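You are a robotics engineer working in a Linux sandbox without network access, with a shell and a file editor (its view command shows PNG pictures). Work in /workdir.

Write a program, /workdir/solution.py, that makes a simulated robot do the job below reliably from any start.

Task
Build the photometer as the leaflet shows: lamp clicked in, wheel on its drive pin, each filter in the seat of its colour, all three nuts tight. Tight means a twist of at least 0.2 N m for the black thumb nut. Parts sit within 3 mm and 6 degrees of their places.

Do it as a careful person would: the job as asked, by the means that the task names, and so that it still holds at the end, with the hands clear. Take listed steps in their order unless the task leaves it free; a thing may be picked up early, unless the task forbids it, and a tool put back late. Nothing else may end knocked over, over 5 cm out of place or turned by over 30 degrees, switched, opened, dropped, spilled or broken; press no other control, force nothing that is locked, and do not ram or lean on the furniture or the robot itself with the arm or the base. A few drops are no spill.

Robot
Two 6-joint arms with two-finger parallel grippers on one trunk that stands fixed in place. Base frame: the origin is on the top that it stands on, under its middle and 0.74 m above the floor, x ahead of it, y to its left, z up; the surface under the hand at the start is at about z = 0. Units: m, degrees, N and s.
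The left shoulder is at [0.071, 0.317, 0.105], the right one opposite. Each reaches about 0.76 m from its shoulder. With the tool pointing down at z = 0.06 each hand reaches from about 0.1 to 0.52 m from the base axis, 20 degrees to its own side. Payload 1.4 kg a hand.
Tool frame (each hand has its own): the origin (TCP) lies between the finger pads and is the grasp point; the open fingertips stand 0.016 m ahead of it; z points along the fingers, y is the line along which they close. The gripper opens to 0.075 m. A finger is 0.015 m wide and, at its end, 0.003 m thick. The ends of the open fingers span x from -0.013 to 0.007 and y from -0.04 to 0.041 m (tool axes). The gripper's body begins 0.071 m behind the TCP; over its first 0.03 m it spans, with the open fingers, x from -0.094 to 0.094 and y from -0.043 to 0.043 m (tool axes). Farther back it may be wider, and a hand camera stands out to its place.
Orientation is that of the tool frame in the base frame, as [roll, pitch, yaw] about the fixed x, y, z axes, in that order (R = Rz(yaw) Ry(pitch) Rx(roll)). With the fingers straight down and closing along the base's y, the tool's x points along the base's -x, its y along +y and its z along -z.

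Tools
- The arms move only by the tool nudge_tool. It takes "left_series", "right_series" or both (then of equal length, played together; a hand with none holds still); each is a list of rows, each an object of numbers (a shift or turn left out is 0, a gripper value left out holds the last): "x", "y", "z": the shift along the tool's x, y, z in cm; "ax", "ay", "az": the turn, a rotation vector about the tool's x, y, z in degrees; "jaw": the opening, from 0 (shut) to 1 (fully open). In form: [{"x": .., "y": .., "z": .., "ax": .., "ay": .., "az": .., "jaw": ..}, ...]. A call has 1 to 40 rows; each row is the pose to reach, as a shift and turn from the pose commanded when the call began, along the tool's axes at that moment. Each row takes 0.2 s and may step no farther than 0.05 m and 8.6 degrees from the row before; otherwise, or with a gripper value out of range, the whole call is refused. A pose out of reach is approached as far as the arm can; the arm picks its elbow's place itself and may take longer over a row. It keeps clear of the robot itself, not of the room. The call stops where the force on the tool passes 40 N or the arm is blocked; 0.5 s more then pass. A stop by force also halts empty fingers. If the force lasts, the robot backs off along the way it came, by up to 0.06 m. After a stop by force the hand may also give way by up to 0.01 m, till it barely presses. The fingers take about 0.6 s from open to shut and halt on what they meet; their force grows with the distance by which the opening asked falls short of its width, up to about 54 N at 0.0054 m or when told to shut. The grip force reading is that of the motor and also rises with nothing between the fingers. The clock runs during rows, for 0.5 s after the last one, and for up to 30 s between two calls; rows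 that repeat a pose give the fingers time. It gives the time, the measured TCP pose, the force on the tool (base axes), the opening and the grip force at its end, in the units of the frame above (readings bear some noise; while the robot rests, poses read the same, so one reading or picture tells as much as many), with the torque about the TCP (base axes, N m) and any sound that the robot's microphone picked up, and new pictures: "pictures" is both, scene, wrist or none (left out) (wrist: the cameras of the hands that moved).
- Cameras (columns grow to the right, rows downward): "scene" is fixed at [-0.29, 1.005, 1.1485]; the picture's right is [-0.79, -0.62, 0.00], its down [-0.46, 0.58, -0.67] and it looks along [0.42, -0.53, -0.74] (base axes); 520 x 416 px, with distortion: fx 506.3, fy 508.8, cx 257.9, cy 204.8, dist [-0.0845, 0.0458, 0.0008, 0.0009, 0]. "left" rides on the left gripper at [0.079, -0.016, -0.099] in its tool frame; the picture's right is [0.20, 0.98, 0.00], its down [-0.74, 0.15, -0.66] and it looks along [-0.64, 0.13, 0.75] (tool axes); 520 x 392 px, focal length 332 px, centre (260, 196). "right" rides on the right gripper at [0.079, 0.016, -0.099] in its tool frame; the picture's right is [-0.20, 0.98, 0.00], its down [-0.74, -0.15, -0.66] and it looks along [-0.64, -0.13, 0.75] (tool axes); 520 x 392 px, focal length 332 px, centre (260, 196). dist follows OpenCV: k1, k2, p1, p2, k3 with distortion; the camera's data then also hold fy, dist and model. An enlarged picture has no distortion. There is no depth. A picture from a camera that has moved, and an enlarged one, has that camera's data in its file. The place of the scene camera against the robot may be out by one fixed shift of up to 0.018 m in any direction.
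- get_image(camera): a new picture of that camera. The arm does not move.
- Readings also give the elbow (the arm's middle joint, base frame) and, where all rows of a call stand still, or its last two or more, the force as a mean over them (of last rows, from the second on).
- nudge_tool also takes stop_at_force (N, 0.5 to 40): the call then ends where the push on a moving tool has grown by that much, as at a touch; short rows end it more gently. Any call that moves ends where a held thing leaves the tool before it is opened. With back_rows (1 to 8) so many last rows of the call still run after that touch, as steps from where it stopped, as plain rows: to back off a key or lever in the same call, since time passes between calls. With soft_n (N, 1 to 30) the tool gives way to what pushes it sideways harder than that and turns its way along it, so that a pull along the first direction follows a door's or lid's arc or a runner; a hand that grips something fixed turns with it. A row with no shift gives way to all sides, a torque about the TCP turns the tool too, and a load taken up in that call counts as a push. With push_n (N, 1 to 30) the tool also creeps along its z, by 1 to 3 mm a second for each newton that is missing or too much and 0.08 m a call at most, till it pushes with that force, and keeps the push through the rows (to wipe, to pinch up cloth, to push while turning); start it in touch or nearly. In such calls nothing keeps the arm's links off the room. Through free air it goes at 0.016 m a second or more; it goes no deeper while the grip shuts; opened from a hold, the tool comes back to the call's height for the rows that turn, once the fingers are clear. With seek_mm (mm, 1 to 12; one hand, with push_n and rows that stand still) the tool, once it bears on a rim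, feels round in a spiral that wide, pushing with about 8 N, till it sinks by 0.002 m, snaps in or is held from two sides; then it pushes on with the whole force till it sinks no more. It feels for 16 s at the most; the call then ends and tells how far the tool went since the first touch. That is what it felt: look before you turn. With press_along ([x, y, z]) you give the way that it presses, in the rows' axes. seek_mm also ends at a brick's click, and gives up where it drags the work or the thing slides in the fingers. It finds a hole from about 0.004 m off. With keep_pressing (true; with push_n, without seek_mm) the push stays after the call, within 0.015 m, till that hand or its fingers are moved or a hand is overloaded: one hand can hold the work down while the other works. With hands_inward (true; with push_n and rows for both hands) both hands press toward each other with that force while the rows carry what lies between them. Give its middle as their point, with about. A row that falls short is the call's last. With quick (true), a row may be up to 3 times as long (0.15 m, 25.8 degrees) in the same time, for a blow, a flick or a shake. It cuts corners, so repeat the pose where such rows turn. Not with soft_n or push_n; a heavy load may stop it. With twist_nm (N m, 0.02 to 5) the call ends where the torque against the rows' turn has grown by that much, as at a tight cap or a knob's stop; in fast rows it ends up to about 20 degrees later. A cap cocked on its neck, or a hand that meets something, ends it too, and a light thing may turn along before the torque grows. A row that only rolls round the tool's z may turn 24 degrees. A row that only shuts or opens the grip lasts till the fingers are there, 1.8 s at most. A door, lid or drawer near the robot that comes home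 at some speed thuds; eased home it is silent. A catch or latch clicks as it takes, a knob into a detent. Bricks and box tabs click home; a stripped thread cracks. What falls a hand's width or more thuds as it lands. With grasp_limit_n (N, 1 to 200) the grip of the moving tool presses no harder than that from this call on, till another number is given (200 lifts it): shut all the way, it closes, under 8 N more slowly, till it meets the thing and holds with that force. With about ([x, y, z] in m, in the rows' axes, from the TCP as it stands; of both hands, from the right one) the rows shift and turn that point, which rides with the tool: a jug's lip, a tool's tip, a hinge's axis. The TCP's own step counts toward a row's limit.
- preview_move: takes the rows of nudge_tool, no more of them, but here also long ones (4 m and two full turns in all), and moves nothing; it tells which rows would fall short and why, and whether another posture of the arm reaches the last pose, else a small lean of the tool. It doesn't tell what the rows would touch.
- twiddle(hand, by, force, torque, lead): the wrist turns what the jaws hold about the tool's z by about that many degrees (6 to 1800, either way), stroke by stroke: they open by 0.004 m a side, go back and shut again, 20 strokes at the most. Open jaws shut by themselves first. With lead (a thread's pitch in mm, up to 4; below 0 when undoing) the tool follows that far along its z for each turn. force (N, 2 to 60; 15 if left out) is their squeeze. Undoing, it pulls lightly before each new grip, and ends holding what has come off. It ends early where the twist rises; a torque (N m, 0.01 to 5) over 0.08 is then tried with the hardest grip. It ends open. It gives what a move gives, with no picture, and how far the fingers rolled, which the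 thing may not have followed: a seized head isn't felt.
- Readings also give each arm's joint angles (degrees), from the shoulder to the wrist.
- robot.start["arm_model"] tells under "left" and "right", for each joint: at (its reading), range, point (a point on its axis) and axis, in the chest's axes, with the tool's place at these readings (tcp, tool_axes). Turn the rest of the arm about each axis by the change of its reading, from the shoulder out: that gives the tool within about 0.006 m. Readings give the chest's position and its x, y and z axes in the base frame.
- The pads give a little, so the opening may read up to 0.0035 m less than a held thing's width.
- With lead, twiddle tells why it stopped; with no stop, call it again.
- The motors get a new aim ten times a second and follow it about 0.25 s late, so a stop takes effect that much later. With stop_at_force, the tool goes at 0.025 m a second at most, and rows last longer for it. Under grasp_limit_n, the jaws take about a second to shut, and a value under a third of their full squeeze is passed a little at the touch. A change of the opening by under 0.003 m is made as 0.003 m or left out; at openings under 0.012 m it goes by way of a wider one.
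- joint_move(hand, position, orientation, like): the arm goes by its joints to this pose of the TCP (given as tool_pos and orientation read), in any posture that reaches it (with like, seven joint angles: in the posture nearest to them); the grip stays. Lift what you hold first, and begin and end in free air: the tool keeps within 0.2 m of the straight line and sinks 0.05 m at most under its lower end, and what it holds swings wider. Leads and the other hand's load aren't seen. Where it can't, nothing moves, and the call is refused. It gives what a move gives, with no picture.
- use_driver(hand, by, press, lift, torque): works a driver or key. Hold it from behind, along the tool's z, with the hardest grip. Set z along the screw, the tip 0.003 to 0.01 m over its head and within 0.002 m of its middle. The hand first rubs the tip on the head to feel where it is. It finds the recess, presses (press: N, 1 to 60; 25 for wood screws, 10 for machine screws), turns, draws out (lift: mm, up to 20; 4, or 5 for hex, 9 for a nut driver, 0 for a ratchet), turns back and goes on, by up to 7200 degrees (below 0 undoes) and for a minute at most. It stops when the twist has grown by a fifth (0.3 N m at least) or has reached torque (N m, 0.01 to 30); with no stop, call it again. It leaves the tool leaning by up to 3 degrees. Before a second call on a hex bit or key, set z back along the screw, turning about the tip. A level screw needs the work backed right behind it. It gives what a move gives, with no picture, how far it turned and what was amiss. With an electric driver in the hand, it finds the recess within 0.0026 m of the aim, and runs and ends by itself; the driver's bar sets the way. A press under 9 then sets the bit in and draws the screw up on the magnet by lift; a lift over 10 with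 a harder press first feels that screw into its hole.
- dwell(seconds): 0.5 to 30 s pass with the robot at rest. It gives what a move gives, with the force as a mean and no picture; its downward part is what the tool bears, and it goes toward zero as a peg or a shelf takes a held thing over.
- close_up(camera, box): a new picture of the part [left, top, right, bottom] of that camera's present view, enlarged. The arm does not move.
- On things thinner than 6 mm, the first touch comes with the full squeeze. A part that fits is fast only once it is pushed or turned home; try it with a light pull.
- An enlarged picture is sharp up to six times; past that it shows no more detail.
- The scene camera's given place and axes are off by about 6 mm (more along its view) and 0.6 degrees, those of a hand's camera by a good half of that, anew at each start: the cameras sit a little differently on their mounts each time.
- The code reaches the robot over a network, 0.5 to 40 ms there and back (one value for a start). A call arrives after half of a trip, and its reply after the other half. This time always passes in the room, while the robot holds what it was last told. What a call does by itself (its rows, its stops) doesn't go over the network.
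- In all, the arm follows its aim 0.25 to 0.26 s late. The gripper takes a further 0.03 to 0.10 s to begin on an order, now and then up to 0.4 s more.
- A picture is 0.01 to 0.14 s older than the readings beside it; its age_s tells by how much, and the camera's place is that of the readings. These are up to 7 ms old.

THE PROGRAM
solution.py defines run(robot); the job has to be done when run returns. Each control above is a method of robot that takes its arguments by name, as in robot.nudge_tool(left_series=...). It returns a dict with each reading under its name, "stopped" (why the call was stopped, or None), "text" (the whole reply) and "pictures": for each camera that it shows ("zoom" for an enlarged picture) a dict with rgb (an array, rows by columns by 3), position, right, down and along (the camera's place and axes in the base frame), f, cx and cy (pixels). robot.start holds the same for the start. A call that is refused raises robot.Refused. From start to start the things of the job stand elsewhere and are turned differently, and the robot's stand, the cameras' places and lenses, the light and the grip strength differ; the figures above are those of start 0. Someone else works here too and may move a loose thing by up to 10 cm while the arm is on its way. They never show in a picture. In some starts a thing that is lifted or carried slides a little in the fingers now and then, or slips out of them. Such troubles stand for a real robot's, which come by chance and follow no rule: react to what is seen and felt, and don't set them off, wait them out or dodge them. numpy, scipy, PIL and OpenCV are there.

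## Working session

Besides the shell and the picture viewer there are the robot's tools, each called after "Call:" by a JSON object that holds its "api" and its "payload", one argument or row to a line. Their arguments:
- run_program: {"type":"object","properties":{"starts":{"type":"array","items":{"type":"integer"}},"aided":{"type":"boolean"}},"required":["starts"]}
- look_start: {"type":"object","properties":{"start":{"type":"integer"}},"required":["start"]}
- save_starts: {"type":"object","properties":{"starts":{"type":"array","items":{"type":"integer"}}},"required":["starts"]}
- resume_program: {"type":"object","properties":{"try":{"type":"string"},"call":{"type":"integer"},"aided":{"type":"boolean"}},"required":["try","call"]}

Start 0 reads:
time_s: 0.0
left_tool_pos: [0.2134, 0.6161, 0.1158]
left_orientation: [179.7, -0.3, -179.5]
left_wrist_force: [0.6, 1.0, -0.3]
left_ft_torque: [0.03, -0.03, 0.02]
left_opening: 0.0749
left_grasp_force: 0.1
left_joint angles: [-57.9, 22.3, 0.0, 79.9, 77.6, 90.4, -57.3]
left_elbow: [0.1241, 0.4018, 0.3489]
right_tool_pos: [0.3987, -0.2973, 0.1306]
right_orientation: [179.6, 0.3, 179.6]
right_wrist_force: [0.4, 0.4, 0.5]
right_ft_torque: [0.02, -0.03, 0.0]
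right_opening: 0.0749
right_grasp_force: 0.1
right_joint angles: [0.2, 24.8, 0.0, 72.9, 82.0, 89.7, 0.6]
right_elbow: [0.1909, -0.2988, 0.345]
chest position: [0.0, -0.0, 0.1051]
chest axes: [[1.0, 0.0, 0.0], [0.0, 1.0, 0.0], [0.0, 0.0, 1.0]]
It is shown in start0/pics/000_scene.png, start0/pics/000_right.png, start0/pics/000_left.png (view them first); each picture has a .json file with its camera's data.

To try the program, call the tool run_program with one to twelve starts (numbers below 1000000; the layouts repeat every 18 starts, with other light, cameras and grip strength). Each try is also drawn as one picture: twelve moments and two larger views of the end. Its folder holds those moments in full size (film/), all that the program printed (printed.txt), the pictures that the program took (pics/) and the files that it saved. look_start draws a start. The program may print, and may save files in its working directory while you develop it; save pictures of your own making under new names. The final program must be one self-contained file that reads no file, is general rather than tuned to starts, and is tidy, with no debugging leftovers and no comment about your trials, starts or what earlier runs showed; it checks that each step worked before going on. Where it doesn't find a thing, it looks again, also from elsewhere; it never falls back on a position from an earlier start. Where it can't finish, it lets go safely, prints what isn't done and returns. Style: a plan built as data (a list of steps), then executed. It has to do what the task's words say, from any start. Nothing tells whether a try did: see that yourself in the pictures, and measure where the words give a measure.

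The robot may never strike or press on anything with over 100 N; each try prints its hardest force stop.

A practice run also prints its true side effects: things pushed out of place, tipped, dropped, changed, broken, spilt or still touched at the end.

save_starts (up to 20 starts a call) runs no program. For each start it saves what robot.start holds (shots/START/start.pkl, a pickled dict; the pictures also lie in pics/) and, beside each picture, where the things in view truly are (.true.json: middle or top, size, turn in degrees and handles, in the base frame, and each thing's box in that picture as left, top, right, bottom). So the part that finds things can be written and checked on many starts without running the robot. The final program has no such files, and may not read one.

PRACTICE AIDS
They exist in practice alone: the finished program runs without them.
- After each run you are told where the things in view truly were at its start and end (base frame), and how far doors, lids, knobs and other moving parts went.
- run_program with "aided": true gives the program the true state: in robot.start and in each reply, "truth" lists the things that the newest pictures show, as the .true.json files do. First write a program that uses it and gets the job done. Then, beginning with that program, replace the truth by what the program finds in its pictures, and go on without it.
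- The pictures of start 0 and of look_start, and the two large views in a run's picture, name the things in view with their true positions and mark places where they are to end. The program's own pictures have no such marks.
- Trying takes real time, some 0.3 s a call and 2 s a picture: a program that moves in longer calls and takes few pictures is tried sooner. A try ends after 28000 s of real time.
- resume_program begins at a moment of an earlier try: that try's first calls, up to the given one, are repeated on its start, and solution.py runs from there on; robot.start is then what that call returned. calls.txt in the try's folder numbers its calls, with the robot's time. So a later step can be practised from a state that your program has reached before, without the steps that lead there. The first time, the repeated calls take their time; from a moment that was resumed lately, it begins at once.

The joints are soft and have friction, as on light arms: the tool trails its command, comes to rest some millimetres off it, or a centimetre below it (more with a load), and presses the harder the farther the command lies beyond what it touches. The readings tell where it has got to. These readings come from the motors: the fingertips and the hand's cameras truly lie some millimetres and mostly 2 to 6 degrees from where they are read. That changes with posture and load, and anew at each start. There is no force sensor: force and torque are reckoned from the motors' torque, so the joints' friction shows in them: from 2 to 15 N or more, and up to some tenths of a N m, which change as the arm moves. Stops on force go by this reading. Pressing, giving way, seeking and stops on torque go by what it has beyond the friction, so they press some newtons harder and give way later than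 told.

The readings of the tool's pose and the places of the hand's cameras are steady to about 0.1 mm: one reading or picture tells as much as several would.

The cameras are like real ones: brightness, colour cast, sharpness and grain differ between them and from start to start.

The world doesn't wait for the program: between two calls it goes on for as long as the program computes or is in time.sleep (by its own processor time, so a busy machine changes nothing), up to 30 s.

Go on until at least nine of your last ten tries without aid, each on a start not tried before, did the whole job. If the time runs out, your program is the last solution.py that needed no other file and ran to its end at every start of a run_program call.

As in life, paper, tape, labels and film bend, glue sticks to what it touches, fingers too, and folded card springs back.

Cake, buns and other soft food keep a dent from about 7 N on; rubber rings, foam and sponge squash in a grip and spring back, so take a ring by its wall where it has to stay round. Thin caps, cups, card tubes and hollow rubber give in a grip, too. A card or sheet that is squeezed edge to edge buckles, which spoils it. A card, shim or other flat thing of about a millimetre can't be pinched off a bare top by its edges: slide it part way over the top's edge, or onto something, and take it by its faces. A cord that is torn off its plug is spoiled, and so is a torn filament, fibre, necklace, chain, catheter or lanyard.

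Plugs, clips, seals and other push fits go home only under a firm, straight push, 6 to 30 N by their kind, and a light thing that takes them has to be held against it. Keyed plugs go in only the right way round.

```bash
cd /workdir; ls -laR . | head -50; cat start0/pics/*.json; nproc; free -g; python3 -V; pip list 2>/dev/null
```

```text
.:
total 16
drwxr-xr-x  4 agent agent 4096 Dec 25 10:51 .
drwxr-xr-x 22 root  root  4096 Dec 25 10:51 ..
drwxr-xr-x  2 agent agent 4096 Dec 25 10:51 pics
drwxr-xr-x  3 agent agent 4096 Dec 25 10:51 start0

./pics:
total 8
drwxr-xr-x 2 agent agent 4096 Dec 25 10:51 .
drwxr-xr-x 4 agent agent 4096 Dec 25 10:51 ..

./start0:
total 12
drwxr-xr-x 3 agent agent 4096 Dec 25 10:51 .
drwxr-xr-x 4 agent agent 4096 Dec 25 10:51 ..
drwxr-xr-x 2 agent agent 4096 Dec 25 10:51 pics

./start0/pics:
total 880
drwxr-xr-x 2 agent agent   4096 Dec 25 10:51 .
drwxr-xr-x 3 agent agent   4096 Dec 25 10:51 ..
-rw-r--r-- 1 agent agent    196 Jan  1  1970 000_left.json
-rw-r--r-- 1 agent agent 283639 Jan  1  1970 000_left.png
-rw-r--r-- 1 agent agent    199 Jan  1  1970 000_right.json
-rw-r--r-- 1 agent agent 231526 Jan  1  1970 000_right.png
-rw-r--r-- 1 agent agent    274 Jan  1  1970 000_scene.json
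-rw-r--r-- 1 agent agent 357581 Jan  1  1970 000_scene.png
{"position": [0.1353, 0.5972, 0.2158], "right": [-0.212, 0.9772, 0.0058], "down": [0.7394, 0.1565, 0.6548], "along": [0.639, 0.1431, -0.7558], "f": 331.6, "cx": 260.0, "cy": 196.0, "age_s": 0.027}{"position": [0.3197, -0.2797, 0.2301], "right": [0.2094, 0.9778, 0.0073], "down": [0.734, -0.1622, 0.6596], "along": [0.6461, -0.1328, -0.7516], "f": 331.6, "cx": 260.0, "cy": 196.0, "age_s": 0.051}{"position": [-0.29, 1.005, 1.1485], "right": [-0.7859, -0.6183, 0.0], "down": [-0.4574, 0.5815, -0.6728], "along": [0.416, -0.5288, -0.7398], "f": 506.3, "cx": 257.9, "cy": 204.8, "fy": 508.8, "dist": [-0.0845, 0.0458, 0.0008, 0.0009, 0], "model": "radial", "age_s": 0.036}2
               total        used        free      shared  buff/cache   available
Mem:               3           0           3           0           0           3
Swap:              0           0           0
Python 3.13.15
```

View /workdir/start0/pics/000_scene.png

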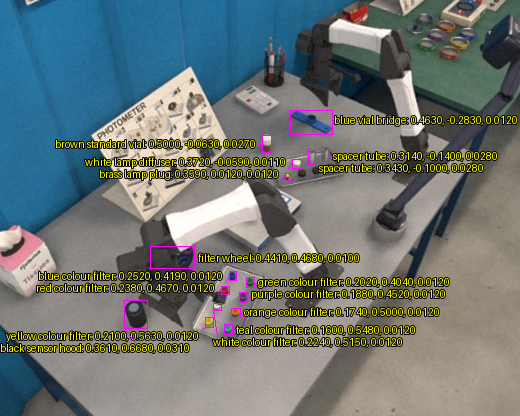

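View /workdir/start0/pics/000_right.png

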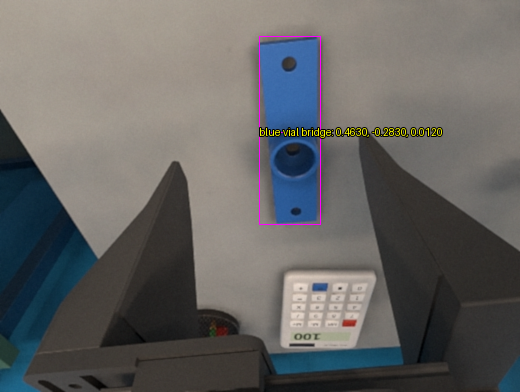

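View /workdir/start0/pics/000_left.png

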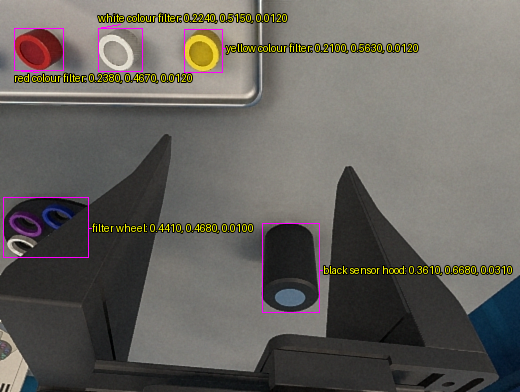

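Call:
{"api": "save_starts", "payload": {
  "starts": [0,1,2,3,4,5,6,7,8,9,10,11,12,13,14,15,16,17]
}}

```text
shots/0: start.pkl, pics/000_scene.true.json, pics/000_right.true.json, pics/000_left.true.json
shots/1: start.pkl, pics/000_scene.true.json, pics/000_right.true.json, pics/000_left.true.json
shots/2: start.pkl, pics/000_scene.true.json, pics/000_right.true.json, pics/000_left.true.json
shots/3: start.pkl, pics/000_scene.true.json, pics/000_right.true.json, pics/000_left.true.json
shots/4: start.pkl, pics/000_scene.true.json, pics/000_right.true.json, pics/000_left.true.json
shots/5: start.pkl, pics/000_scene.true.json, pics/000_right.true.json, pics/000_left.true.json
shots/6: start.pkl, pics/000_scene.true.json, pics/000_right.true.json, pics/000_left.true.json
shots/7: start.pkl, pics/000_scene.true.json, pics/000_right.true.json, pics/000_left.true.json
shots/8: start.pkl, pics/000_scene.true.json, pics/000_right.true.json, pics/000_left.true.json
shots/9: start.pkl, pics/000_scene.true.json, pics/000_right.true.json, pics/000_left.true.json
shots/10: start.pkl, pics/000_scene.true.json, pics/000_right.true.json, pics/000_left.true.json
shots/11: start.pkl, pics/000_scene.true.json, pics/000_right.true.json, pics/000_left.true.json
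shots/12: start.pkl, pics/000_scene.true.json, pics/000_right.true.json, pics/000_left.true.json
shots/13: start.pkl, pics/000_scene.true.json, pics/000_right.true.json, pics/000_left.true.json
shots/14: start.pkl, pics/000_scene.true.json, pics/000_right.true.json, pics/000_left.true.json
shots/15: start.pkl, pics/000_scene.true.json, pics/000_right.true.json, pics/000_left.true.json
shots/16: start.pkl, pics/000_scene.true.json, pics/000_right.true.json, pics/000_left.true.json
shots/17: start.pkl, pics/000_scene.true.json, pics/000_right.true.json, pics/000_left.true.json
```

Call:
{"api": "look_start", "payload": {
  "start": 1
}}

```text
time_s: 0.0
left_tool_pos: [0.3996, 0.2966, 0.1182]
left_orientation: [-179.5, 0.4, -179.6]
left_wrist_force: [-0.5, -0.6, 0.4]
left_ft_torque: [-0.01, -0.01, -0.03]
left_opening: 0.0749
left_grasp_force: 0.1
left_joint angles: [0.3, 24.6, 0.0, 76.0, 79.0, 89.5, 0.6]
left_elbow: [0.1897, 0.2989, 0.345]
right_tool_pos: [0.3997, -0.2968, 0.1307]
right_orientation: [179.6, 0.4, 179.5]
right_wrist_force: [0.2, 0.0, 0.0]
right_ft_torque: [0.0, 0.0, 0.05]
right_opening: 0.0749
right_grasp_force: 0.1
right_joint angles: [0.2, 24.9, 0.0, 72.8, 81.9, 89.6, 0.8]
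right_elbow: [0.1908, -0.2991, 0.345]
chest position: [-0.0001, -0.0001, 0.105]
chest axes: [[1.0, 0.0, 0.0], [0.0, 1.0, 0.0], [0.0, 0.0, 1.0]]
pictures: runs/002_start1/pics/000_scene.png, runs/002_start1/pics/000_right.png, runs/002_start1/pics/000_left.png
```

```bash
cd /workdir; ls -R shots/0 runs; cat shots/0/pics/000_scene.true.json; echo; cat shots/1/pics/000_scene.true.json; python3 -c "
import pickle
d=pickle.load(open('shots/0/start.pkl','rb'))
for k,v in d.items():
    if k=='pictures':
        for c,p in v.items(): print(c,{a:(b if a!='rgb' else b.shape) for a,b in p.items()})
    else: print(k,repr(v))
"; python3 -c "
import numpy, scipy, cv2, PIL
print(numpy.__version__, scipy.__version__, cv2.__version__, PIL.__version__)
import importlib
for m in ['matplotlib','sklearn','skimage','torch','numba']:
    try: importlib.import_module(m); print(m,'ok')
    except Exception as e: print(m,'no')
"; which gcc g++ cc
```

```text
runs:
002_start1

runs/002_start1:
pics

runs/002_start1/pics:
000_left.json
000_left.png
000_right.json
000_right.png
000_scene.json
000_scene.png

shots/0:
pics
start.pkl

shots/0/pics:
000_left.json
000_left.png
000_left.true.json
000_right.json
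000_right.png
000_right.true.json
000_scene.json
000_scene.png
000_scene.true.json
{"time_s": 0.0, "things": [{"name": "white lamp diffuser", "centre": [0.372, -0.059, 0.011], "size": [0.026, 0.026, 0.014], "yaw": -126.0, "tilt": 0, "foot_top_z": [0.004, 0.019], "box": [292, 159, 301, 168]}, {"name": "filter wheel", "centre": [0.441, 0.468, 0.01], "size": [0.132, 0.132, 0.02], "yaw": -36.0, "tilt": 0, "foot_top_z": [0.0, 0.02], "box": [150, 246, 194, 268]}, {"name": "red colour filter", "centre": [0.238, 0.467, 0.012], "size": [0.02, 0.02, 0.016], "yaw": -74.0, "tilt": 0, "foot_top_z": [0.004, 0.02], "box": [221, 286, 229, 294]}, {"name": "orange colour filter", "centre": [0.174, 0.5, 0.012], "size": [0.02, 0.02, 0.016], "yaw": -74.0, "tilt": 0, "foot_top_z": [0.004, 0.02], "box": [231, 308, 240, 317]}, {"name": "yellow colour filter", "centre": [0.21, 0.563, 0.012], "size": [0.02, 0.02, 0.016], "yaw": -74.0, "tilt": 0, "foot_top_z": [0.004, 0.02], "box": [205, 317, 213, 327]}, {"name": "green colour filter", "centre": [0.202, 0.404, 0.012], "size": [0.02, 0.02, 0.016], "yaw": -74.0, "tilt": 0, "foot_top_z": [0.004, 0.02], "box": [246, 277, 254, 287]}, {"name": "teal colour filter", "centre": [0.16, 0.548, 0.012], "size": [0.02, 0.02, 0.016], "yaw": -74.0, "tilt": 0, "foot_top_z": [0.004, 0.02], "box": [224, 324, 232, 334]}, {"name": "blue colour filter", "centre": [0.252, 0.419, 0.012], "size": [0.02, 0.02, 0.016], "yaw": -74.0, "tilt": 0, "foot_top_z": [0.004, 0.02], "box": [229, 271, 236, 280]}, {"name": "purple colour filter", "centre": [0.188, 0.452, 0.012], "size": [0.02, 0.02, 0.016], "yaw": -74.0, "tilt": 0, "foot_top_z": [0.004, 0.02], "box": [239, 292, 247, 302]}, {"name": "white colour filter", "centre": [0.224, 0.515, 0.012], "size": [0.02, 0.02, 0.016], "yaw":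 -74.0, "tilt": 0, "foot_top_z": [0.004, 0.02], "box": [213, 303, 221, 310]}, {"name": "spacer tube", "centre": [0.343, -0.1, 0.028], "size": [0.018, 0.017, 0.048], "yaw": -126.0, "tilt": 0, "foot_top_z": [0.004, 0.052], "box": [308, 149, 315, 164]}, {"name": "spacer tube", "centre": [0.314, -0.14, 0.028], "size": [0.018, 0.017, 0.048], "yaw": -126.0, "tilt": 0, "foot_top_z": [0.004, 0.052], "box": [321, 147, 329, 161]}, {"name": "blue vial bridge", "centre": [0.463, -0.283, 0.012], "size": [0.038, 0.16, 0.024], "yaw": 89.0, "tilt": 0, "foot_top_z": [0.0, 0.024], "box": [290, 110, 332, 134]}, {"name": "brown standard vial", "centre": [0.5, -0.063, 0.027], "size": [0.032, 0.032, 0.053], "yaw": -14.0, "tilt": 0, "foot_top_z": [0.0, 0.053], "box": [262, 135, 271, 152]}, {"name": "black sensor hood", "centre": [0.361, 0.668, 0.031], "size": [0.046, 0.046, 0.062], "yaw": 41.0, "tilt": 0, "foot_top_z": [0.0, 0.062], "box": [124, 300, 147, 328]}, {"name": "brass lamp plug", "centre": [0.359, 0.012, 0.012], "size": [0.018, 0.018, 0.016], "yaw": -126.0, "tilt": 0, "foot_top_z": [0.004, 0.02], "box": [285, 173, 291, 180]}]}
{"time_s": 0.0, "things": [{"name": "white lamp diffuser", "centre": [0.241, -0.338, 0.011], "size": [0.026, 0.026, 0.014], "yaw": -57.0, "tilt": 0, "foot_top_z": [0.004, 0.019], "box": [297, 102, 307, 114]}, {"name": "filter wheel", "centre": [0.438, 0.147, 0.01], "size": [0.132, 0.132, 0.02], "yaw": -33.0, "tilt": 0, "foot_top_z": [0.0, 0.02], "box": [144, 236, 199, 291]}, {"name": "red colour filter", "centre": [0.289, 0.119, 0.012], "size": [0.02, 0.02, 0.016], "yaw": -91.0, "tilt": 0, "foot_top_z": [0.004, 0.02], "box": [230, 264, 239, 273]}, {"name": "orange colour filter", "centre": [0.238, 0.17, 0.012], "size": [0.02, 0.02, 0.016], "yaw": -91.0, "tilt":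 0, "foot_top_z": [0.004, 0.02], "box": [244, 292, 253, 301]}, {"name": "yellow colour filter", "centre": [0.291, 0.219, 0.012], "size": [0.02, 0.02, 0.016], "yaw": -91.0, "tilt": 0, "foot_top_z": [0.004, 0.02], "box": [216, 306, 225, 315]}, {"name": "green colour filter", "centre": [0.236, 0.07, 0.012], "size": [0.02, 0.02, 0.016], "yaw": -91.0, "tilt": 0, "foot_top_z": [0.004, 0.02], "box": [257, 251, 266, 260]}, {"name": "teal colour filter", "centre": [0.239, 0.22, 0.012], "size": [0.02, 0.02, 0.016], "yaw": -91.0, "tilt": 0, "foot_top_z": [0.004, 0.02], "box": [238, 313, 246, 322]}, {"name": "blue colour filter", "centre": [0.287, 0.069, 0.012], "size": [0.02, 0.02, 0.016], "yaw": -91.0, "tilt": 0, "foot_top_z": [0.004, 0.02], "box": [237, 245, 245, 254]}, {"name": "purple colour filter", "centre": [0.237, 0.12, 0.012], "size": [0.02, 0.02, 0.016], "yaw": -91.0, "tilt": 0, "foot_top_z": [0.004, 0.02], "box": [251, 271, 260, 280]}, {"name": "white colour filter", "centre": [0.29, 0.169, 0.012], "size": [0.02, 0.02, 0.016], "yaw": -91.0, "tilt": 0, "foot_top_z": [0.004, 0.02], "box": [223, 285, 232, 294]}, {"name": "spacer tube", "centre": [0.269, -0.38, 0.028], "size": [0.018, 0.017, 0.048], "yaw": -57.0, "tilt": 0, "foot_top_z": [0.004, 0.052], "box": [292, 80, 302, 96]}, {"name": "spacer tube", "centre": [0.296, -0.422, 0.028], "size": [0.018, 0.017, 0.048], "yaw": -57.0, "tilt": 0, "foot_top_z": [0.004, 0.052], "box": [287, 65, 295, 80]}, {"name": "blue vial bridge", "centre": [0.421, -0.309, 0.012], "size": [0.038, 0.16, 0.024], "yaw": -7.0, "tilt": 0, "foot_top_z": [0.0, 0.024], "box": [215, 74, 253, 129]}, {"name": "brown standard vial", "centre": [0.486, -0.372, 0.027], "size": [0.032, 0.032, 0.053], "yaw": -98.0, "tilt": 0, "foot_top_z": [0.0, 0.053], "box":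 [213, 69, 225, 77]}, {"name": "black sensor hood", "centre": [0.136, 0.068, 0.031], "size": [0.046, 0.046, 0.062], "yaw": -43.0, "tilt": 0, "foot_top_z": [0.0, 0.062], "box": [292, 254, 314, 277]}, {"name": "brass lamp plug", "centre": [0.171, -0.324, 0.012], "size": [0.018, 0.018, 0.016], "yaw": -57.0, "tilt": 0, "foot_top_z": [0.004, 0.02], "box": [323, 115, 330, 123]}]}stopped None
text 'time_s: 0.0\nleft_tool_pos: [0.2134, 0.6161, 0.1158]\nleft_orientation: [179.7, -0.3, -179.5]\nleft_wrist_force: [0.6, 1.0, -0.3]\nleft_ft_torque: [0.03, -0.03, 0.02]\nleft_opening: 0.0749\nleft_grasp_force: 0.1\nleft_joint angles: [-57.9, 22.3, 0.0, 79.9, 77.6, 90.4, -57.3]\nleft_elbow: [0.1241, 0.4018, 0.3489]\nright_tool_pos: [0.3987, -0.2973, 0.1306]\nright_orientation: [179.6, 0.3, 179.6]\nright_wrist_force: [0.4, 0.4, 0.5]\nright_ft_torque: [0.02, -0.03, 0.0]\nright_opening: 0.0749\nright_grasp_force: 0.1\nright_joint angles: [0.2, 24.8, 0.0, 72.9, 82.0, 89.7, 0.6]\nright_elbow: [0.1909, -0.2988, 0.345]\nchest position: [0.0, -0.0, 0.1051]\nchest axes: [[1.0, 0.0, 0.0], [0.0, 1.0, 0.0], [0.0, 0.0, 1.0]]'
time_s 0.0
left_tool_pos [0.2134, 0.6161, 0.1158]
left_orientation [179.7, -0.3, -179.5]
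left_wrist_force [0.6, 1.0, -0.3]
left_ft_torque [0.03, -0.03, 0.02]
left_opening 0.0749
left_grasp_force 0.1
left_joint angles [-57.9, 22.3, 0.0, 79.9, 77.6, 90.4, -57.3]
left_elbow [0.1241, 0.4018, 0.3489]
right_tool_pos [0.3987, -0.2973, 0.1306]
right_orientation [179.6, 0.3, 179.6]
right_wrist_force [0.4, 0.4, 0.5]
right_ft_torque [0.02, -0.03, 0.0]
right_opening 0.0749
right_grasp_force 0.1
right_joint angles [0.2, 24.8, 0.0, 72.9, 82.0, 89.7, 0.6]
right_elbow [0.1909, -0.2988, 0.345]
chest position [0.0, -0.0, 0.1051]
chest axes [[1.0, 0.0, 0.0], [0.0, 1.0, 0.0], [0.0, 0.0, 1.0]]
scene {'position': array([-0.29  ,  1.005 ,  1.1485]), 'right': array([-0.7859, -0.6183,  0.    ]), 'down': array([-0.4574,  0.5815, -0.6728]), 'along': array([ 0.416 , -0.5288, -0.7398]), 'f': 506.3, 'cx': 257.9, 'cy': 204.8, 'fy': 508.8, 'dist': array([-0.0845,  0.0458,  0.0008,  0.0009,  0.    ]), 'model': 'radial', 'age_s': 0.036, 'rgb': (416, 520, 3)}
right {'position': array([ 0.3197, -0.2797,  0.2301]), 'right': array([0.2094, 0.9778, 0.0073]), 'down': array([ 0.734 , -0.1622,  0.6596]), 'along': array([ 0.6461, -0.1328, -0.7516]), 'f': 331.6, 'cx': 260.0, 'cy': 196.0, 'age_s': 0.051, 'rgb': (392, 520, 3)}
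left {'position': array([0.1353, 0.5972, 0.2158]), 'right': array([-0.212 ,  0.9772,  0.0058]), 'down': array([0.7394, 0.1565, 0.6548]), 'along': array([ 0.639 ,  0.1431, -0.7558]), 'f': 331.6, 'cx': 260.0, 'cy': 196.0, 'age_s': 0.027, 'rgb': (392, 520, 3)}
arm_model {'left': {'at': [-57.86, 22.33, 0.0, 79.91, 77.64, 90.38, -57.35], 'range': [[-148.0, 173.0], [-88.0, 118.0], [0.0, 0.0], [2.0, 175.0], [-88.0, 88.0], [2.0, 178.0], [-118.0, 118.0]], 'point': [[0.06, 0.3, -0.0409], [0.0707, 0.3169, 0.0], [0.0707, 0.3169, 0.0], [0.124, 0.4018, 0.2442], [0.2581, 0.6154, 0.2509], [0.2792, 0.6489, 0.177], [0.258, 0.6157, 0.1416]], 'axis': [[0.0, 0.0, -1.0], [-0.8468, 0.532, 0.0], [0.0, 0.0, 0.0], [-0.8468, 0.532, 0.0], [-0.8468, 0.532, 0.0], [0.532, 0.8468, 0.0021], [0.0045, -0.0053, 1.0]], 'slides': [False, False, False, False, False, False, False], 'tcp': [0.2134, 0.616, 0.0108], 'tool_axes': [[-1.0, -0.009, 0.0045], [-0.0089, 0.9999, 0.0053], [-0.0045, 0.0053, -1.0]]}, 'right': {'at': [0.22, 24.84, 0.0, 72.88, 82.01, 89.65, 0.63], 'range': [[-148.0, 173.0], [-88.0, 118.0], [0.0, 0.0], [2.0, 175.0], [-88.0, 88.0], [2.0, 178.0], [-118.0, 118.0]], 'point': [[0.06, -0.3, -0.0409], [0.08, -0.2999, 0.0], [0.08, -0.2999, 0.0], [0.1909, -0.2995, 0.2396], [0.4417, -0.2985, 0.2662], [0.4816, -0.2984, 0.1924], [0.4422, -0.2983, 0.1569]], 'axis': [[0.0, 0.0, 1.0], [-0.0039, 1.0, 0.0], [0.0, 0.0, 0.0], [-0.0039, 1.0, 0.0], [-0.0039, 1.0, 0.0], [-1.0, -0.0039, -0.0046], [0.0046, 0.0061, -1.0]], 'slides': [False, False, False, False, False, False, False], 'tcp': [0.3988, -0.2972, 0.0257], 'tool_axes': [[-1.0, 0.0071, -0.0046], [0.0071, 1.0, 0.0061], [0.0046, 0.0061, -1.0]]}}
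2.3.5 1.16.1 4.12.0 12.3.0
matplotlib no
sklearn no
skimage no
torch no
numba nowhich: no gcc in (/usr/local/sbin:/usr/local/bin:/usr/sbin:/usr/bin:/sbin:/bin)
which: no g++ in (/usr/local/sbin:/usr/local/bin:/usr/sbin:/usr/bin:/sbin:/bin)
which: no cc in (/usr/local/sbin:/usr/local/bin:/usr/sbin:/usr/bin:/sbin:/bin)
```

View /workdir/runs/002_start1/pics/000_scene.png

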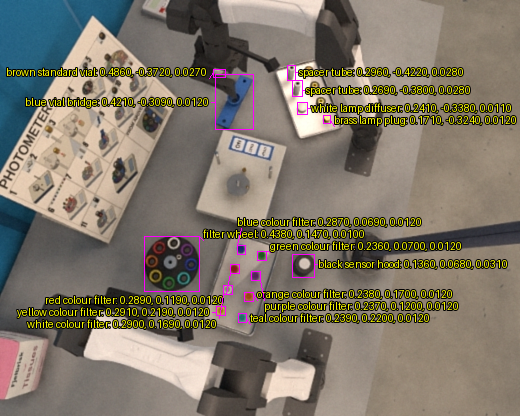

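```bash
cd /workdir; mkdir -p v; python3 -c "
import pickle,numpy as np
from PIL import Image
ims=[]
for s in range(18):
    d=pickle.load(open(f'shots/{s}/start.pkl','rb'))
    p=d['pictures']['scene']
    print(s,p['position'],p['along'],p['f'],p['rgb'].shape,p.get('dist'),d['left_tool_pos'],d['right_tool_pos'],d['left_orientation'],d['right_orientation'], d['chest position'])
    ims.append(p['rgb'])
for k in range(3):
    W=Image.new('RGB',(520*3,416*2))
    for i in range(6):
        W.paste(Image.fromarray(ims[k*6+i]),((i%3)*520,(i//3)*416))
    W.save(f'v/scenes{k}.png')
"
```

```text
0 [-0.29    1.005   1.1485] [ 0.416  -0.5288 -0.7398] 506.3 (416, 520, 3) [-0.0845  0.0458  0.0008  0.0009  0.    ] [0.2134, 0.6161, 0.1158] [0.3987, -0.2973, 0.1306] [179.7, -0.3, -179.5] [179.6, 0.3, 179.6] [0.0, -0.0, 0.1051]
1 [0.2047 0.2201 0.9715] [ 0.079  -0.259  -0.9627] 405.3 (416, 520, 3) [-0.0845  0.0458  0.0008  0.0009  0.    ] [0.3996, 0.2966, 0.1182] [0.3997, -0.2968, 0.1307] [-179.5, 0.4, -179.6] [179.6, 0.4, 179.5] [-0.0001, -0.0001, 0.105]
2 [-0.1248  0.5725  0.8166] [ 0.319  -0.5437 -0.7763] 393.4 (416, 520, 3) [-0.0845  0.0458  0.0008  0.0009  0.    ] [0.3997, 0.296, 0.1302] [0.399, -0.2964, 0.1305] [-179.4, 0.5, -179.6] [179.5, 0.3, 179.5] [0.0, 0.0001, 0.105]
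3 [0.0492 1.0399 0.5101] [ 0.2741 -0.8475 -0.4545] 437.7 (416, 520, 3) [-0.0845  0.0458  0.0008  0.0009  0.    ] [0.1571, 0.5373, 0.1314] [0.3995, -0.297, 0.1309] [180.0, -0.6, -179.4] [179.5, 0.4, 179.4] [0.0001, 0.0003, 0.105]
4 [-0.2225  1.1785  0.577 ] [ 0.4033 -0.8383 -0.367 ] 506.3 (416, 520, 3) [-0.0845  0.0458  0.0008  0.0009  0.    ] [0.3996, 0.2966, 0.1303] [0.3999, -0.2969, 0.1306] [-179.5, 0.4, -179.5] [179.6, 0.5, 179.5] [-0.0001, -0.0, 0.105]
5 [-0.0223  0.4316  0.8809] [ 0.3087 -0.5067 -0.805 ] 380.6 (416, 520, 3) [-0.0845  0.0458  0.0008  0.0009  0.    ] [0.399, 0.2969, 0.1196] [0.1609, -0.5351, 0.1303] [-179.5, 0.3, -179.5] [179.7, -0.6, 179.3] [0.0, 0.0001, 0.1051]
6 [-0.081   0.7166  0.9   ] [ 0.3002 -0.4564 -0.8376] 370.1 (416, 520, 3) [-0.0845  0.0458  0.0008  0.0009  0.    ] [0.3994, 0.2964, 0.118] [0.3999, -0.2966, 0.1306] [-179.5, 0.4, -179.6] [179.5, 0.5, 179.6] [0.0001, -0.0001, 0.1049]
7 [-0.0757 -0.048   1.0056] [ 0.3371  0.1388 -0.9312] 435.8 (416, 520, 3) [-0.0845  0.0458  0.0008  0.0009  0.    ] [0.3994, 0.296, 0.1338] [0.3998, -0.2967, 0.1305] [-179.4, 0.4, -179.5] [179.6, 0.5, 179.6] [-0.0001, 0.0, 0.1048]
8 [-0.0193  0.5375  0.8264] [ 0.2375 -0.6805 -0.6932] 445.7 (416, 520, 3) [-0.0845  0.0458  0.0008  0.0009  0.    ] [0.3996, 0.2965, 0.1161] [0.3995, -0.2968, 0.1306] [-179.5, 0.4, -179.5] [179.6, 0.4, 179.5] [-0.0001, 0.0003, 0.1051]
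9 [-0.1786  0.6342  1.2108] [ 0.3065 -0.4911 -0.8154] 506.3 (416, 520, 3) [-0.0845  0.0458  0.0008  0.0009  0.    ] [0.3993, 0.2966, 0.1118] [0.399, -0.2977, 0.1316] [-179.5, 0.5, -179.5] [179.6, 0.3, -179.5] [0.0002, -0.0001, 0.105]
10 [-0.2292  0.5349  0.6878] [ 0.525  -0.6491 -0.5506] 447.4 (416, 520, 3) [-0.0845  0.0458  0.0008  0.0009  0.    ] [0.3991, 0.2967, 0.1313] [0.1573, -0.5367, 0.1306] [-179.6, 0.4, -179.5] [179.8, -0.6, 179.5] [-0.0001, -0.0, 0.1051]
11 [-0.334   0.8161  1.1542] [ 0.4461 -0.4559 -0.7701] 506.3 (416, 520, 3) [-0.0845  0.0458  0.0008  0.0009  0.    ] [0.1871, 0.6252, 0.1185] [0.3991, -0.2969, 0.1309] [179.8, -0.3, -179.4] [179.5, 0.3, 179.6] [-0.0001, 0.0002, 0.105]
12 [-0.6036  0.7248  0.8486] [ 0.6233 -0.5626 -0.5431] 506.3 (416, 520, 3) [-0.0845  0.0458  0.0008  0.0009  0.    ] [0.3995, 0.2966, 0.1322] [0.3996, -0.2967, 0.1315] [-179.5, 0.5, -179.5] [179.6, 0.4, 179.6] [0.0001, -0.0, 0.1049]
13 [-0.338   0.9961  0.5595] [ 0.6256 -0.6338 -0.4549] 394.1 (416, 520, 3) [-0.0845  0.0458  0.0008  0.0009  0.    ] [0.3993, 0.2967, 0.1303] [0.3996, -0.2963, 0.1306] [-179.6, 0.4, -179.6] [179.5, 0.4, 179.4] [0.0001, -0.0, 0.1048]
14 [-0.0543 -0.4791  1.4365] [ 0.2456  0.2522 -0.936 ] 506.3 (416, 520, 3) [-0.0845  0.0458  0.0008  0.0009  0.    ] [0.3997, 0.2966, 0.1307] [0.3998, -0.2974, 0.1303] [-179.5, 0.5, -179.5] [179.7, 0.4, 179.5] [-0.0, -0.0001, 0.1051]
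15 [0.1055 0.6143 0.8892] [ 0.2189 -0.5635 -0.7966] 431.0 (416, 520, 3) [-0.0845  0.0458  0.0008  0.0009  0.    ] [0.3997, 0.2967, 0.1305] [0.3997, -0.2967, 0.1308] [-179.5, 0.4, -179.5] [179.6, 0.4, 179.4] [0.0002, -0.0002, 0.1049]
16 [-0.3443  0.9153  1.0146] [ 0.4552 -0.5542 -0.6969] 506.3 (416, 520, 3) [-0.0845  0.0458  0.0008  0.0009  0.    ] [0.3992, 0.2967, 0.1303] [0.3994, -0.2967, 0.1306] [-179.6, 0.4, -179.6] [179.5, 0.4, 179.6] [-0.0001, -0.0001, 0.1048]
17 [-0.2041 -0.4835  0.7389] [ 0.4264  0.6494 -0.6296] 503.5 (416, 520, 3) [-0.0845  0.0458  0.0008  0.0009  0.    ] [0.1571, 0.5369, 0.1328] [0.3995, -0.2967, 0.1307] [-179.8, -0.6, -179.5] [179.6, 0.3, 179.5] [0.0, -0.0, 0.1051]
```

View /workdir/v/scenes0.png

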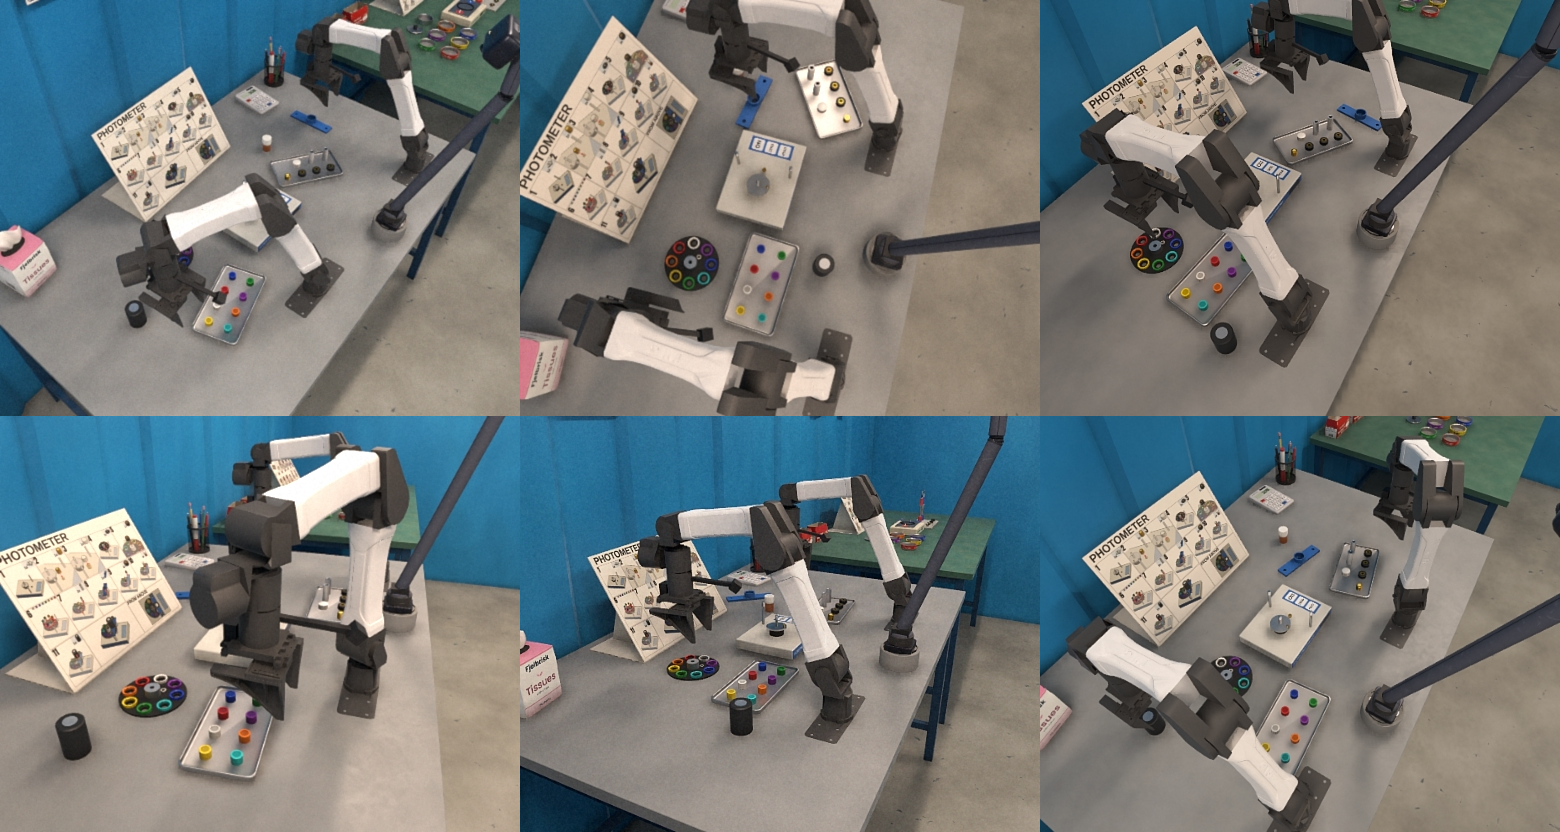

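View /workdir/v/scenes1.png

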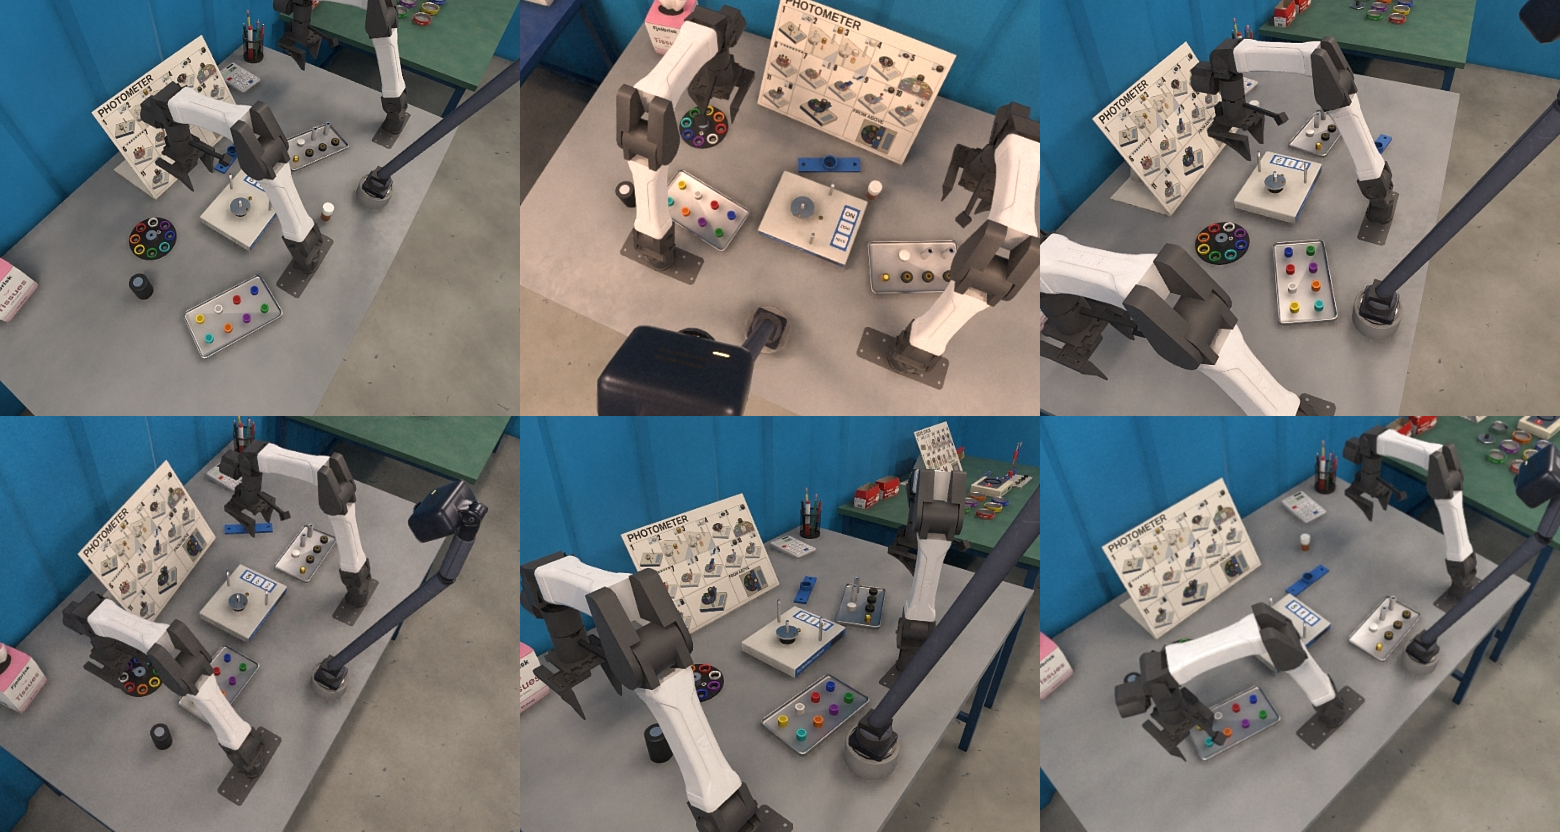

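View /workdir/v/scenes2.png

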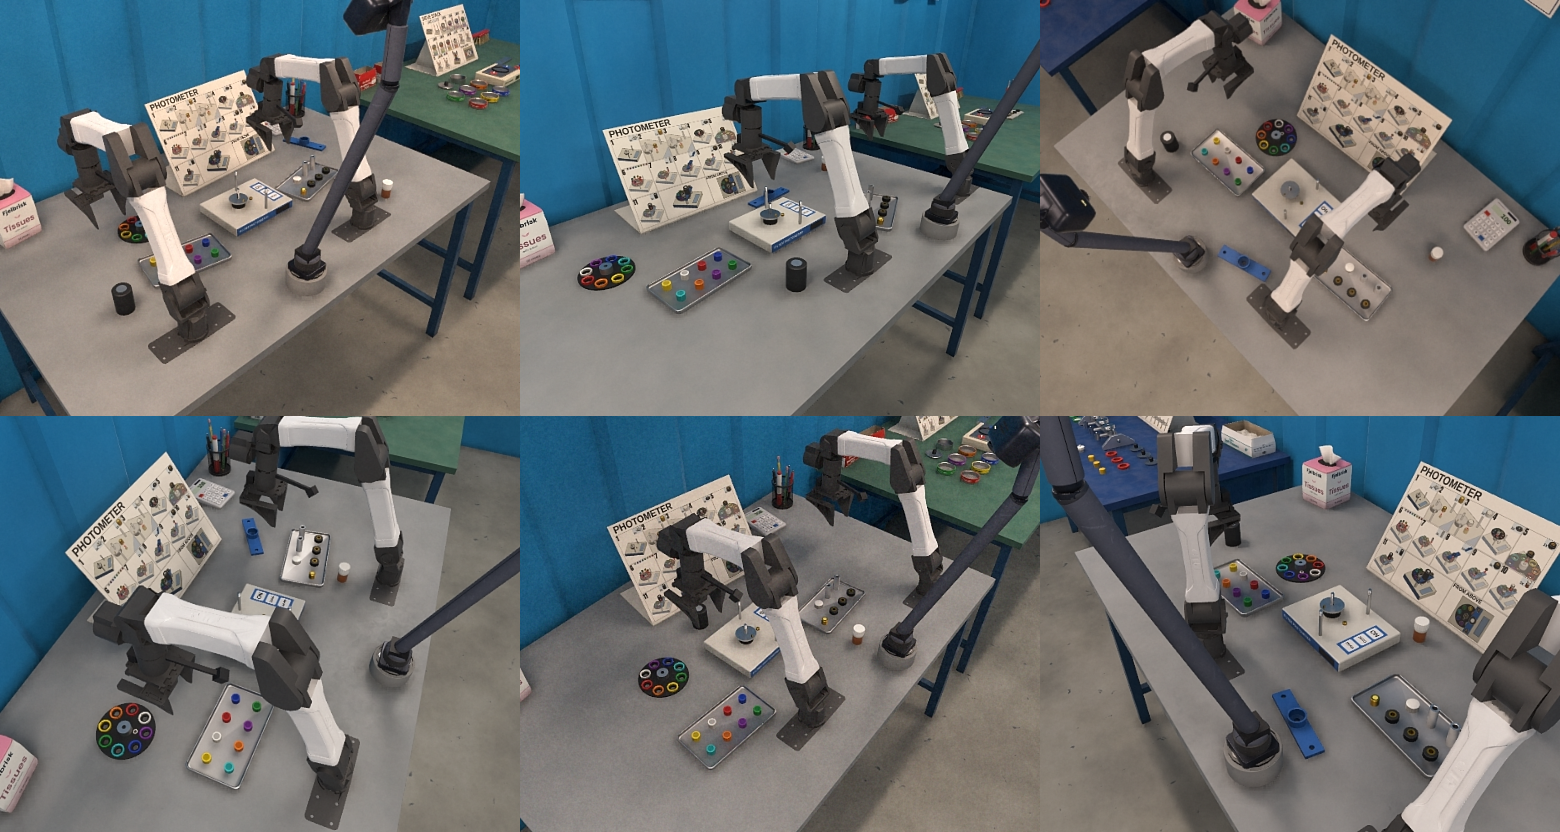

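```bash
cd /workdir; python3 -c "
import json
for s in range(18):
    T={}
    for c in ['scene','left','right']:
        for t in json.load(open(f'shots/{s}/pics/000_{c}.true.json'))['things']:
            T[(t['name'],tuple(t['centre']))]=t
    print(s,'; '.join(f\"{k[0].split()[-1] if 'colour' not in k[0] else k[0].split()[0]} {k[1][0]:.2f},{k[1][1]:.2f},{t['yaw']:.0f}\" for k,t in T.items() if 'colour' not in k[0] or 'blue' in k[0] or 'teal' in k[0]))
    names=set(k[0] for k in T)
print(names)
"
cat > solution.py <<'E'
import numpy as np
from PIL import Image
def run(robot):
    print(robot.start.keys())
    if 'truth' in robot.start: print(robot.start['truth'])
    def z(name,cam,box):
        r=robot.close_up(camera=cam,box=box)
        p=r['pictures']['zoom']
        print(name,{k:(v if k!='rgb' else v.shape) for k,v in p.items()}, r['time_s'] if 'time_s' in r else None, r.keys())
        Image.fromarray(p['rgb']).save(name+'.png')
    z('leaf','scene',[230,0,440,168])
    for i,(x,y) in enumerate([(240,0),(300,10),(350,20),(235,50),(290,65),(340,85)]):
        z(f'leaf{i}','scene',[x,y,x+87,y+70])
    z('base','scene',[235,165,360,265])
    z('tray','scene',[340,220,440,300])
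    z('wheel','scene',[140,90,227,160])
E
```

```text
0 diffuser 0.37,-0.06,-126; wheel 0.44,0.47,-36; teal 0.16,0.55,-74; blue 0.25,0.42,-74; tube 0.34,-0.10,-126; tube 0.31,-0.14,-126; bridge 0.46,-0.28,89; vial 0.50,-0.06,-14; hood 0.36,0.67,41; plug 0.36,0.01,-126
1 diffuser 0.24,-0.34,-57; wheel 0.44,0.15,-33; teal 0.24,0.22,-91; blue 0.29,0.07,-91; tube 0.27,-0.38,-57; tube 0.30,-0.42,-57; bridge 0.42,-0.31,-7; vial 0.49,-0.37,-98; hood 0.14,0.07,-43; plug 0.17,-0.32,-57
2 diffuser 0.34,-0.20,-123; wheel 0.45,0.32,2; teal 0.25,0.38,-94; blue 0.29,0.23,-94; tube 0.31,-0.25,-123; tube 0.28,-0.29,-123; bridge 0.22,-0.39,80; hood 0.16,0.42,10; plug 0.32,-0.14,-123; nut 0.29,-0.18,-123
3 diffuser 0.19,-0.03,-88; wheel 0.44,0.45,-35; teal 0.23,0.57,-85; blue 0.29,0.42,-85; tube 0.19,-0.08,-88; tube 0.20,-0.13,-88; bridge 0.54,-0.02,110; vial 0.41,-0.21,-144; hood 0.49,0.62,-27; plug 0.14,0.02,-88
4 wheel 0.46,0.25,-46; teal 0.24,0.34,-90; blue 0.30,0.19,-90; tube 0.32,-0.30,-86; tube 0.33,-0.35,-86; bridge 0.59,-0.28,-49; vial 0.47,-0.20,120; hood 0.22,0.43,-23; plug 0.26,-0.21,-86; nut 0.27,-0.26,-86
5 diffuser 0.28,-0.37,-75; wheel 0.38,0.12,11; teal 0.14,0.21,-85; blue 0.21,0.07,-85; tube 0.30,-0.42,-75; tube 0.31,-0.47,-75; bridge 0.44,-0.34,-12; vial 0.54,-0.40,-100; hood 0.45,0.31,-89; plug 0.22,-0.34,-75
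6 diffuser 0.28,-0.05,-118; wheel 0.45,0.47,-5; teal 0.15,0.60,-117; blue 0.13,0.45,-117; tube 0.26,-0.10,-118; tube 0.23,-0.14,-118; bridge 0.44,0.10,-176; vial 0.08,0.15,159; hood 0.36,0.60,-105; plug 0.26,0.02,-118
7 diffuser 0.28,-0.23,-67; wheel 0.42,0.36,-79; teal 0.19,0.34,-100; blue 0.22,0.19,-100; tube 0.30,-0.28,-67; tube 0.32,-0.33,-67; bridge 0.44,0.01,23; vial 0.40,-0.11,-6; hood 0.16,0.44,1; plug 0.21,-0.21,-67
8 diffuser 0.34,-0.56,-97; wheel 0.40,-0.08,-39; teal 0.12,0.02,-64; blue 0.23,-0.10,-64; tube 0.33,-0.61,-97; tube 0.33,-0.66,-97; bridge 0.13,-0.56,170; vial 0.54,-0.60,-85; plug 0.29,-0.51,-97; nut 0.29,-0.56,-97
9 diffuser 0.30,-0.35,-89; wheel 0.45,0.25,90; blue 0.27,0.08,-92; tube 0.30,-0.40,-89; tube 0.30,-0.45,-89; bridge 0.49,-0.38,125; hood 0.28,0.37,-164; plug 0.25,-0.30,-89; nut 0.25,-0.35,-89; nut 0.25,-0.41,-89; nut 0.25,-0.46,-89; tray 0.28,-0.38,-89; tray 0.25,0.16,-92
10 diffuser 0.31,-0.43,-67; wheel 0.42,0.06,-70; teal 0.13,0.04,-97; blue 0.17,-0.11,-97; tube 0.33,-0.48,-67; tube 0.35,-0.53,-67; bridge 0.48,-0.44,24; hood 0.32,0.24,125; plug 0.24,-0.41,-67; nut 0.26,-0.46,-67
11 diffuser 0.16,0.00,-84; wheel 0.48,0.45,-175; teal 0.22,0.57,-105; blue 0.23,0.41,-105; tube 0.17,-0.05,-84; tube 0.17,-0.10,-84; bridge 0.43,-0.01,180; vial 0.55,-0.11,32; hood 0.48,0.61,-129; plug 0.10,0.05,-84
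12 diffuser 0.34,-0.32,-76; wheel 0.47,0.18,1; blue 0.28,0.09,-100; tube 0.35,-0.37,-76; tube 0.37,-0.42,-76; bridge 0.51,-0.54,-73; vial 0.10,-0.47,-100; hood 0.22,0.38,160; plug 0.28,-0.29,-76; nut 0.29,-0.34,-76; nut 0.30,-0.38,-76; nut 0.32,-0.43,-76
13 wheel 0.47,0.74,97; teal 0.27,0.67,-86; blue 0.33,0.52,-86; tube 0.23,0.01,-66; tube 0.25,-0.03,-66; bridge 0.49,0.18,-177; vial 0.52,-0.14,115; hood 0.12,0.46,146; plug 0.14,0.08,-66; nut 0.16,0.04,-66
14 diffuser 0.30,-0.35,-86; wheel 0.45,0.10,81; teal 0.25,0.22,-88; blue 0.30,0.08,-88; tube 0.30,-0.40,-86; tube 0.31,-0.45,-86; bridge 0.09,-0.12,16; vial 0.50,-0.50,132; hood 0.19,0.32,-136; nut 0.25,-0.35,-86
15 diffuser 0.32,-0.26,-81; wheel 0.52,0.37,-78; teal 0.27,0.36,-91; blue 0.32,0.21,-91; tube 0.33,-0.31,-81; tube 0.34,-0.36,-81; bridge 0.48,-0.32,32; vial 0.18,-0.25,-12; plug 0.26,-0.22,-81; nut 0.27,-0.27,-81
16 diffuser 0.28,-0.03,-86; wheel 0.43,0.45,78; teal 0.18,0.53,-94; blue 0.22,0.37,-94; tube 0.28,-0.08,-86; tube 0.28,-0.13,-86; vial 0.11,0.02,-168; hood 0.50,0.25,-3; plug 0.22,0.02,-86; nut 0.23,-0.03,-86
17 diffuser 0.31,-0.06,-90; wheel 0.40,0.46,-26; teal 0.20,0.55,-86; blue 0.26,0.40,-86; tube 0.31,-0.11,-90; tube 0.31,-0.16,-90; bridge 0.11,0.03,170; vial 0.47,0.08,-112; hood 0.32,0.68,-129; plug 0.26,-0.01,-90
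{'filter wheel', 'spacer tube', 'black sensor hood', 'blue colour filter', 'teal colour filter', 'purple colour filter', 'white lamp diffuser', 'green colour filter', 'white colour filter', 'orange colour filter', 'brown standard vial', 'blue vial bridge', 'brass lamp plug', 'red colour filter', 'yellow colour filter'}
```

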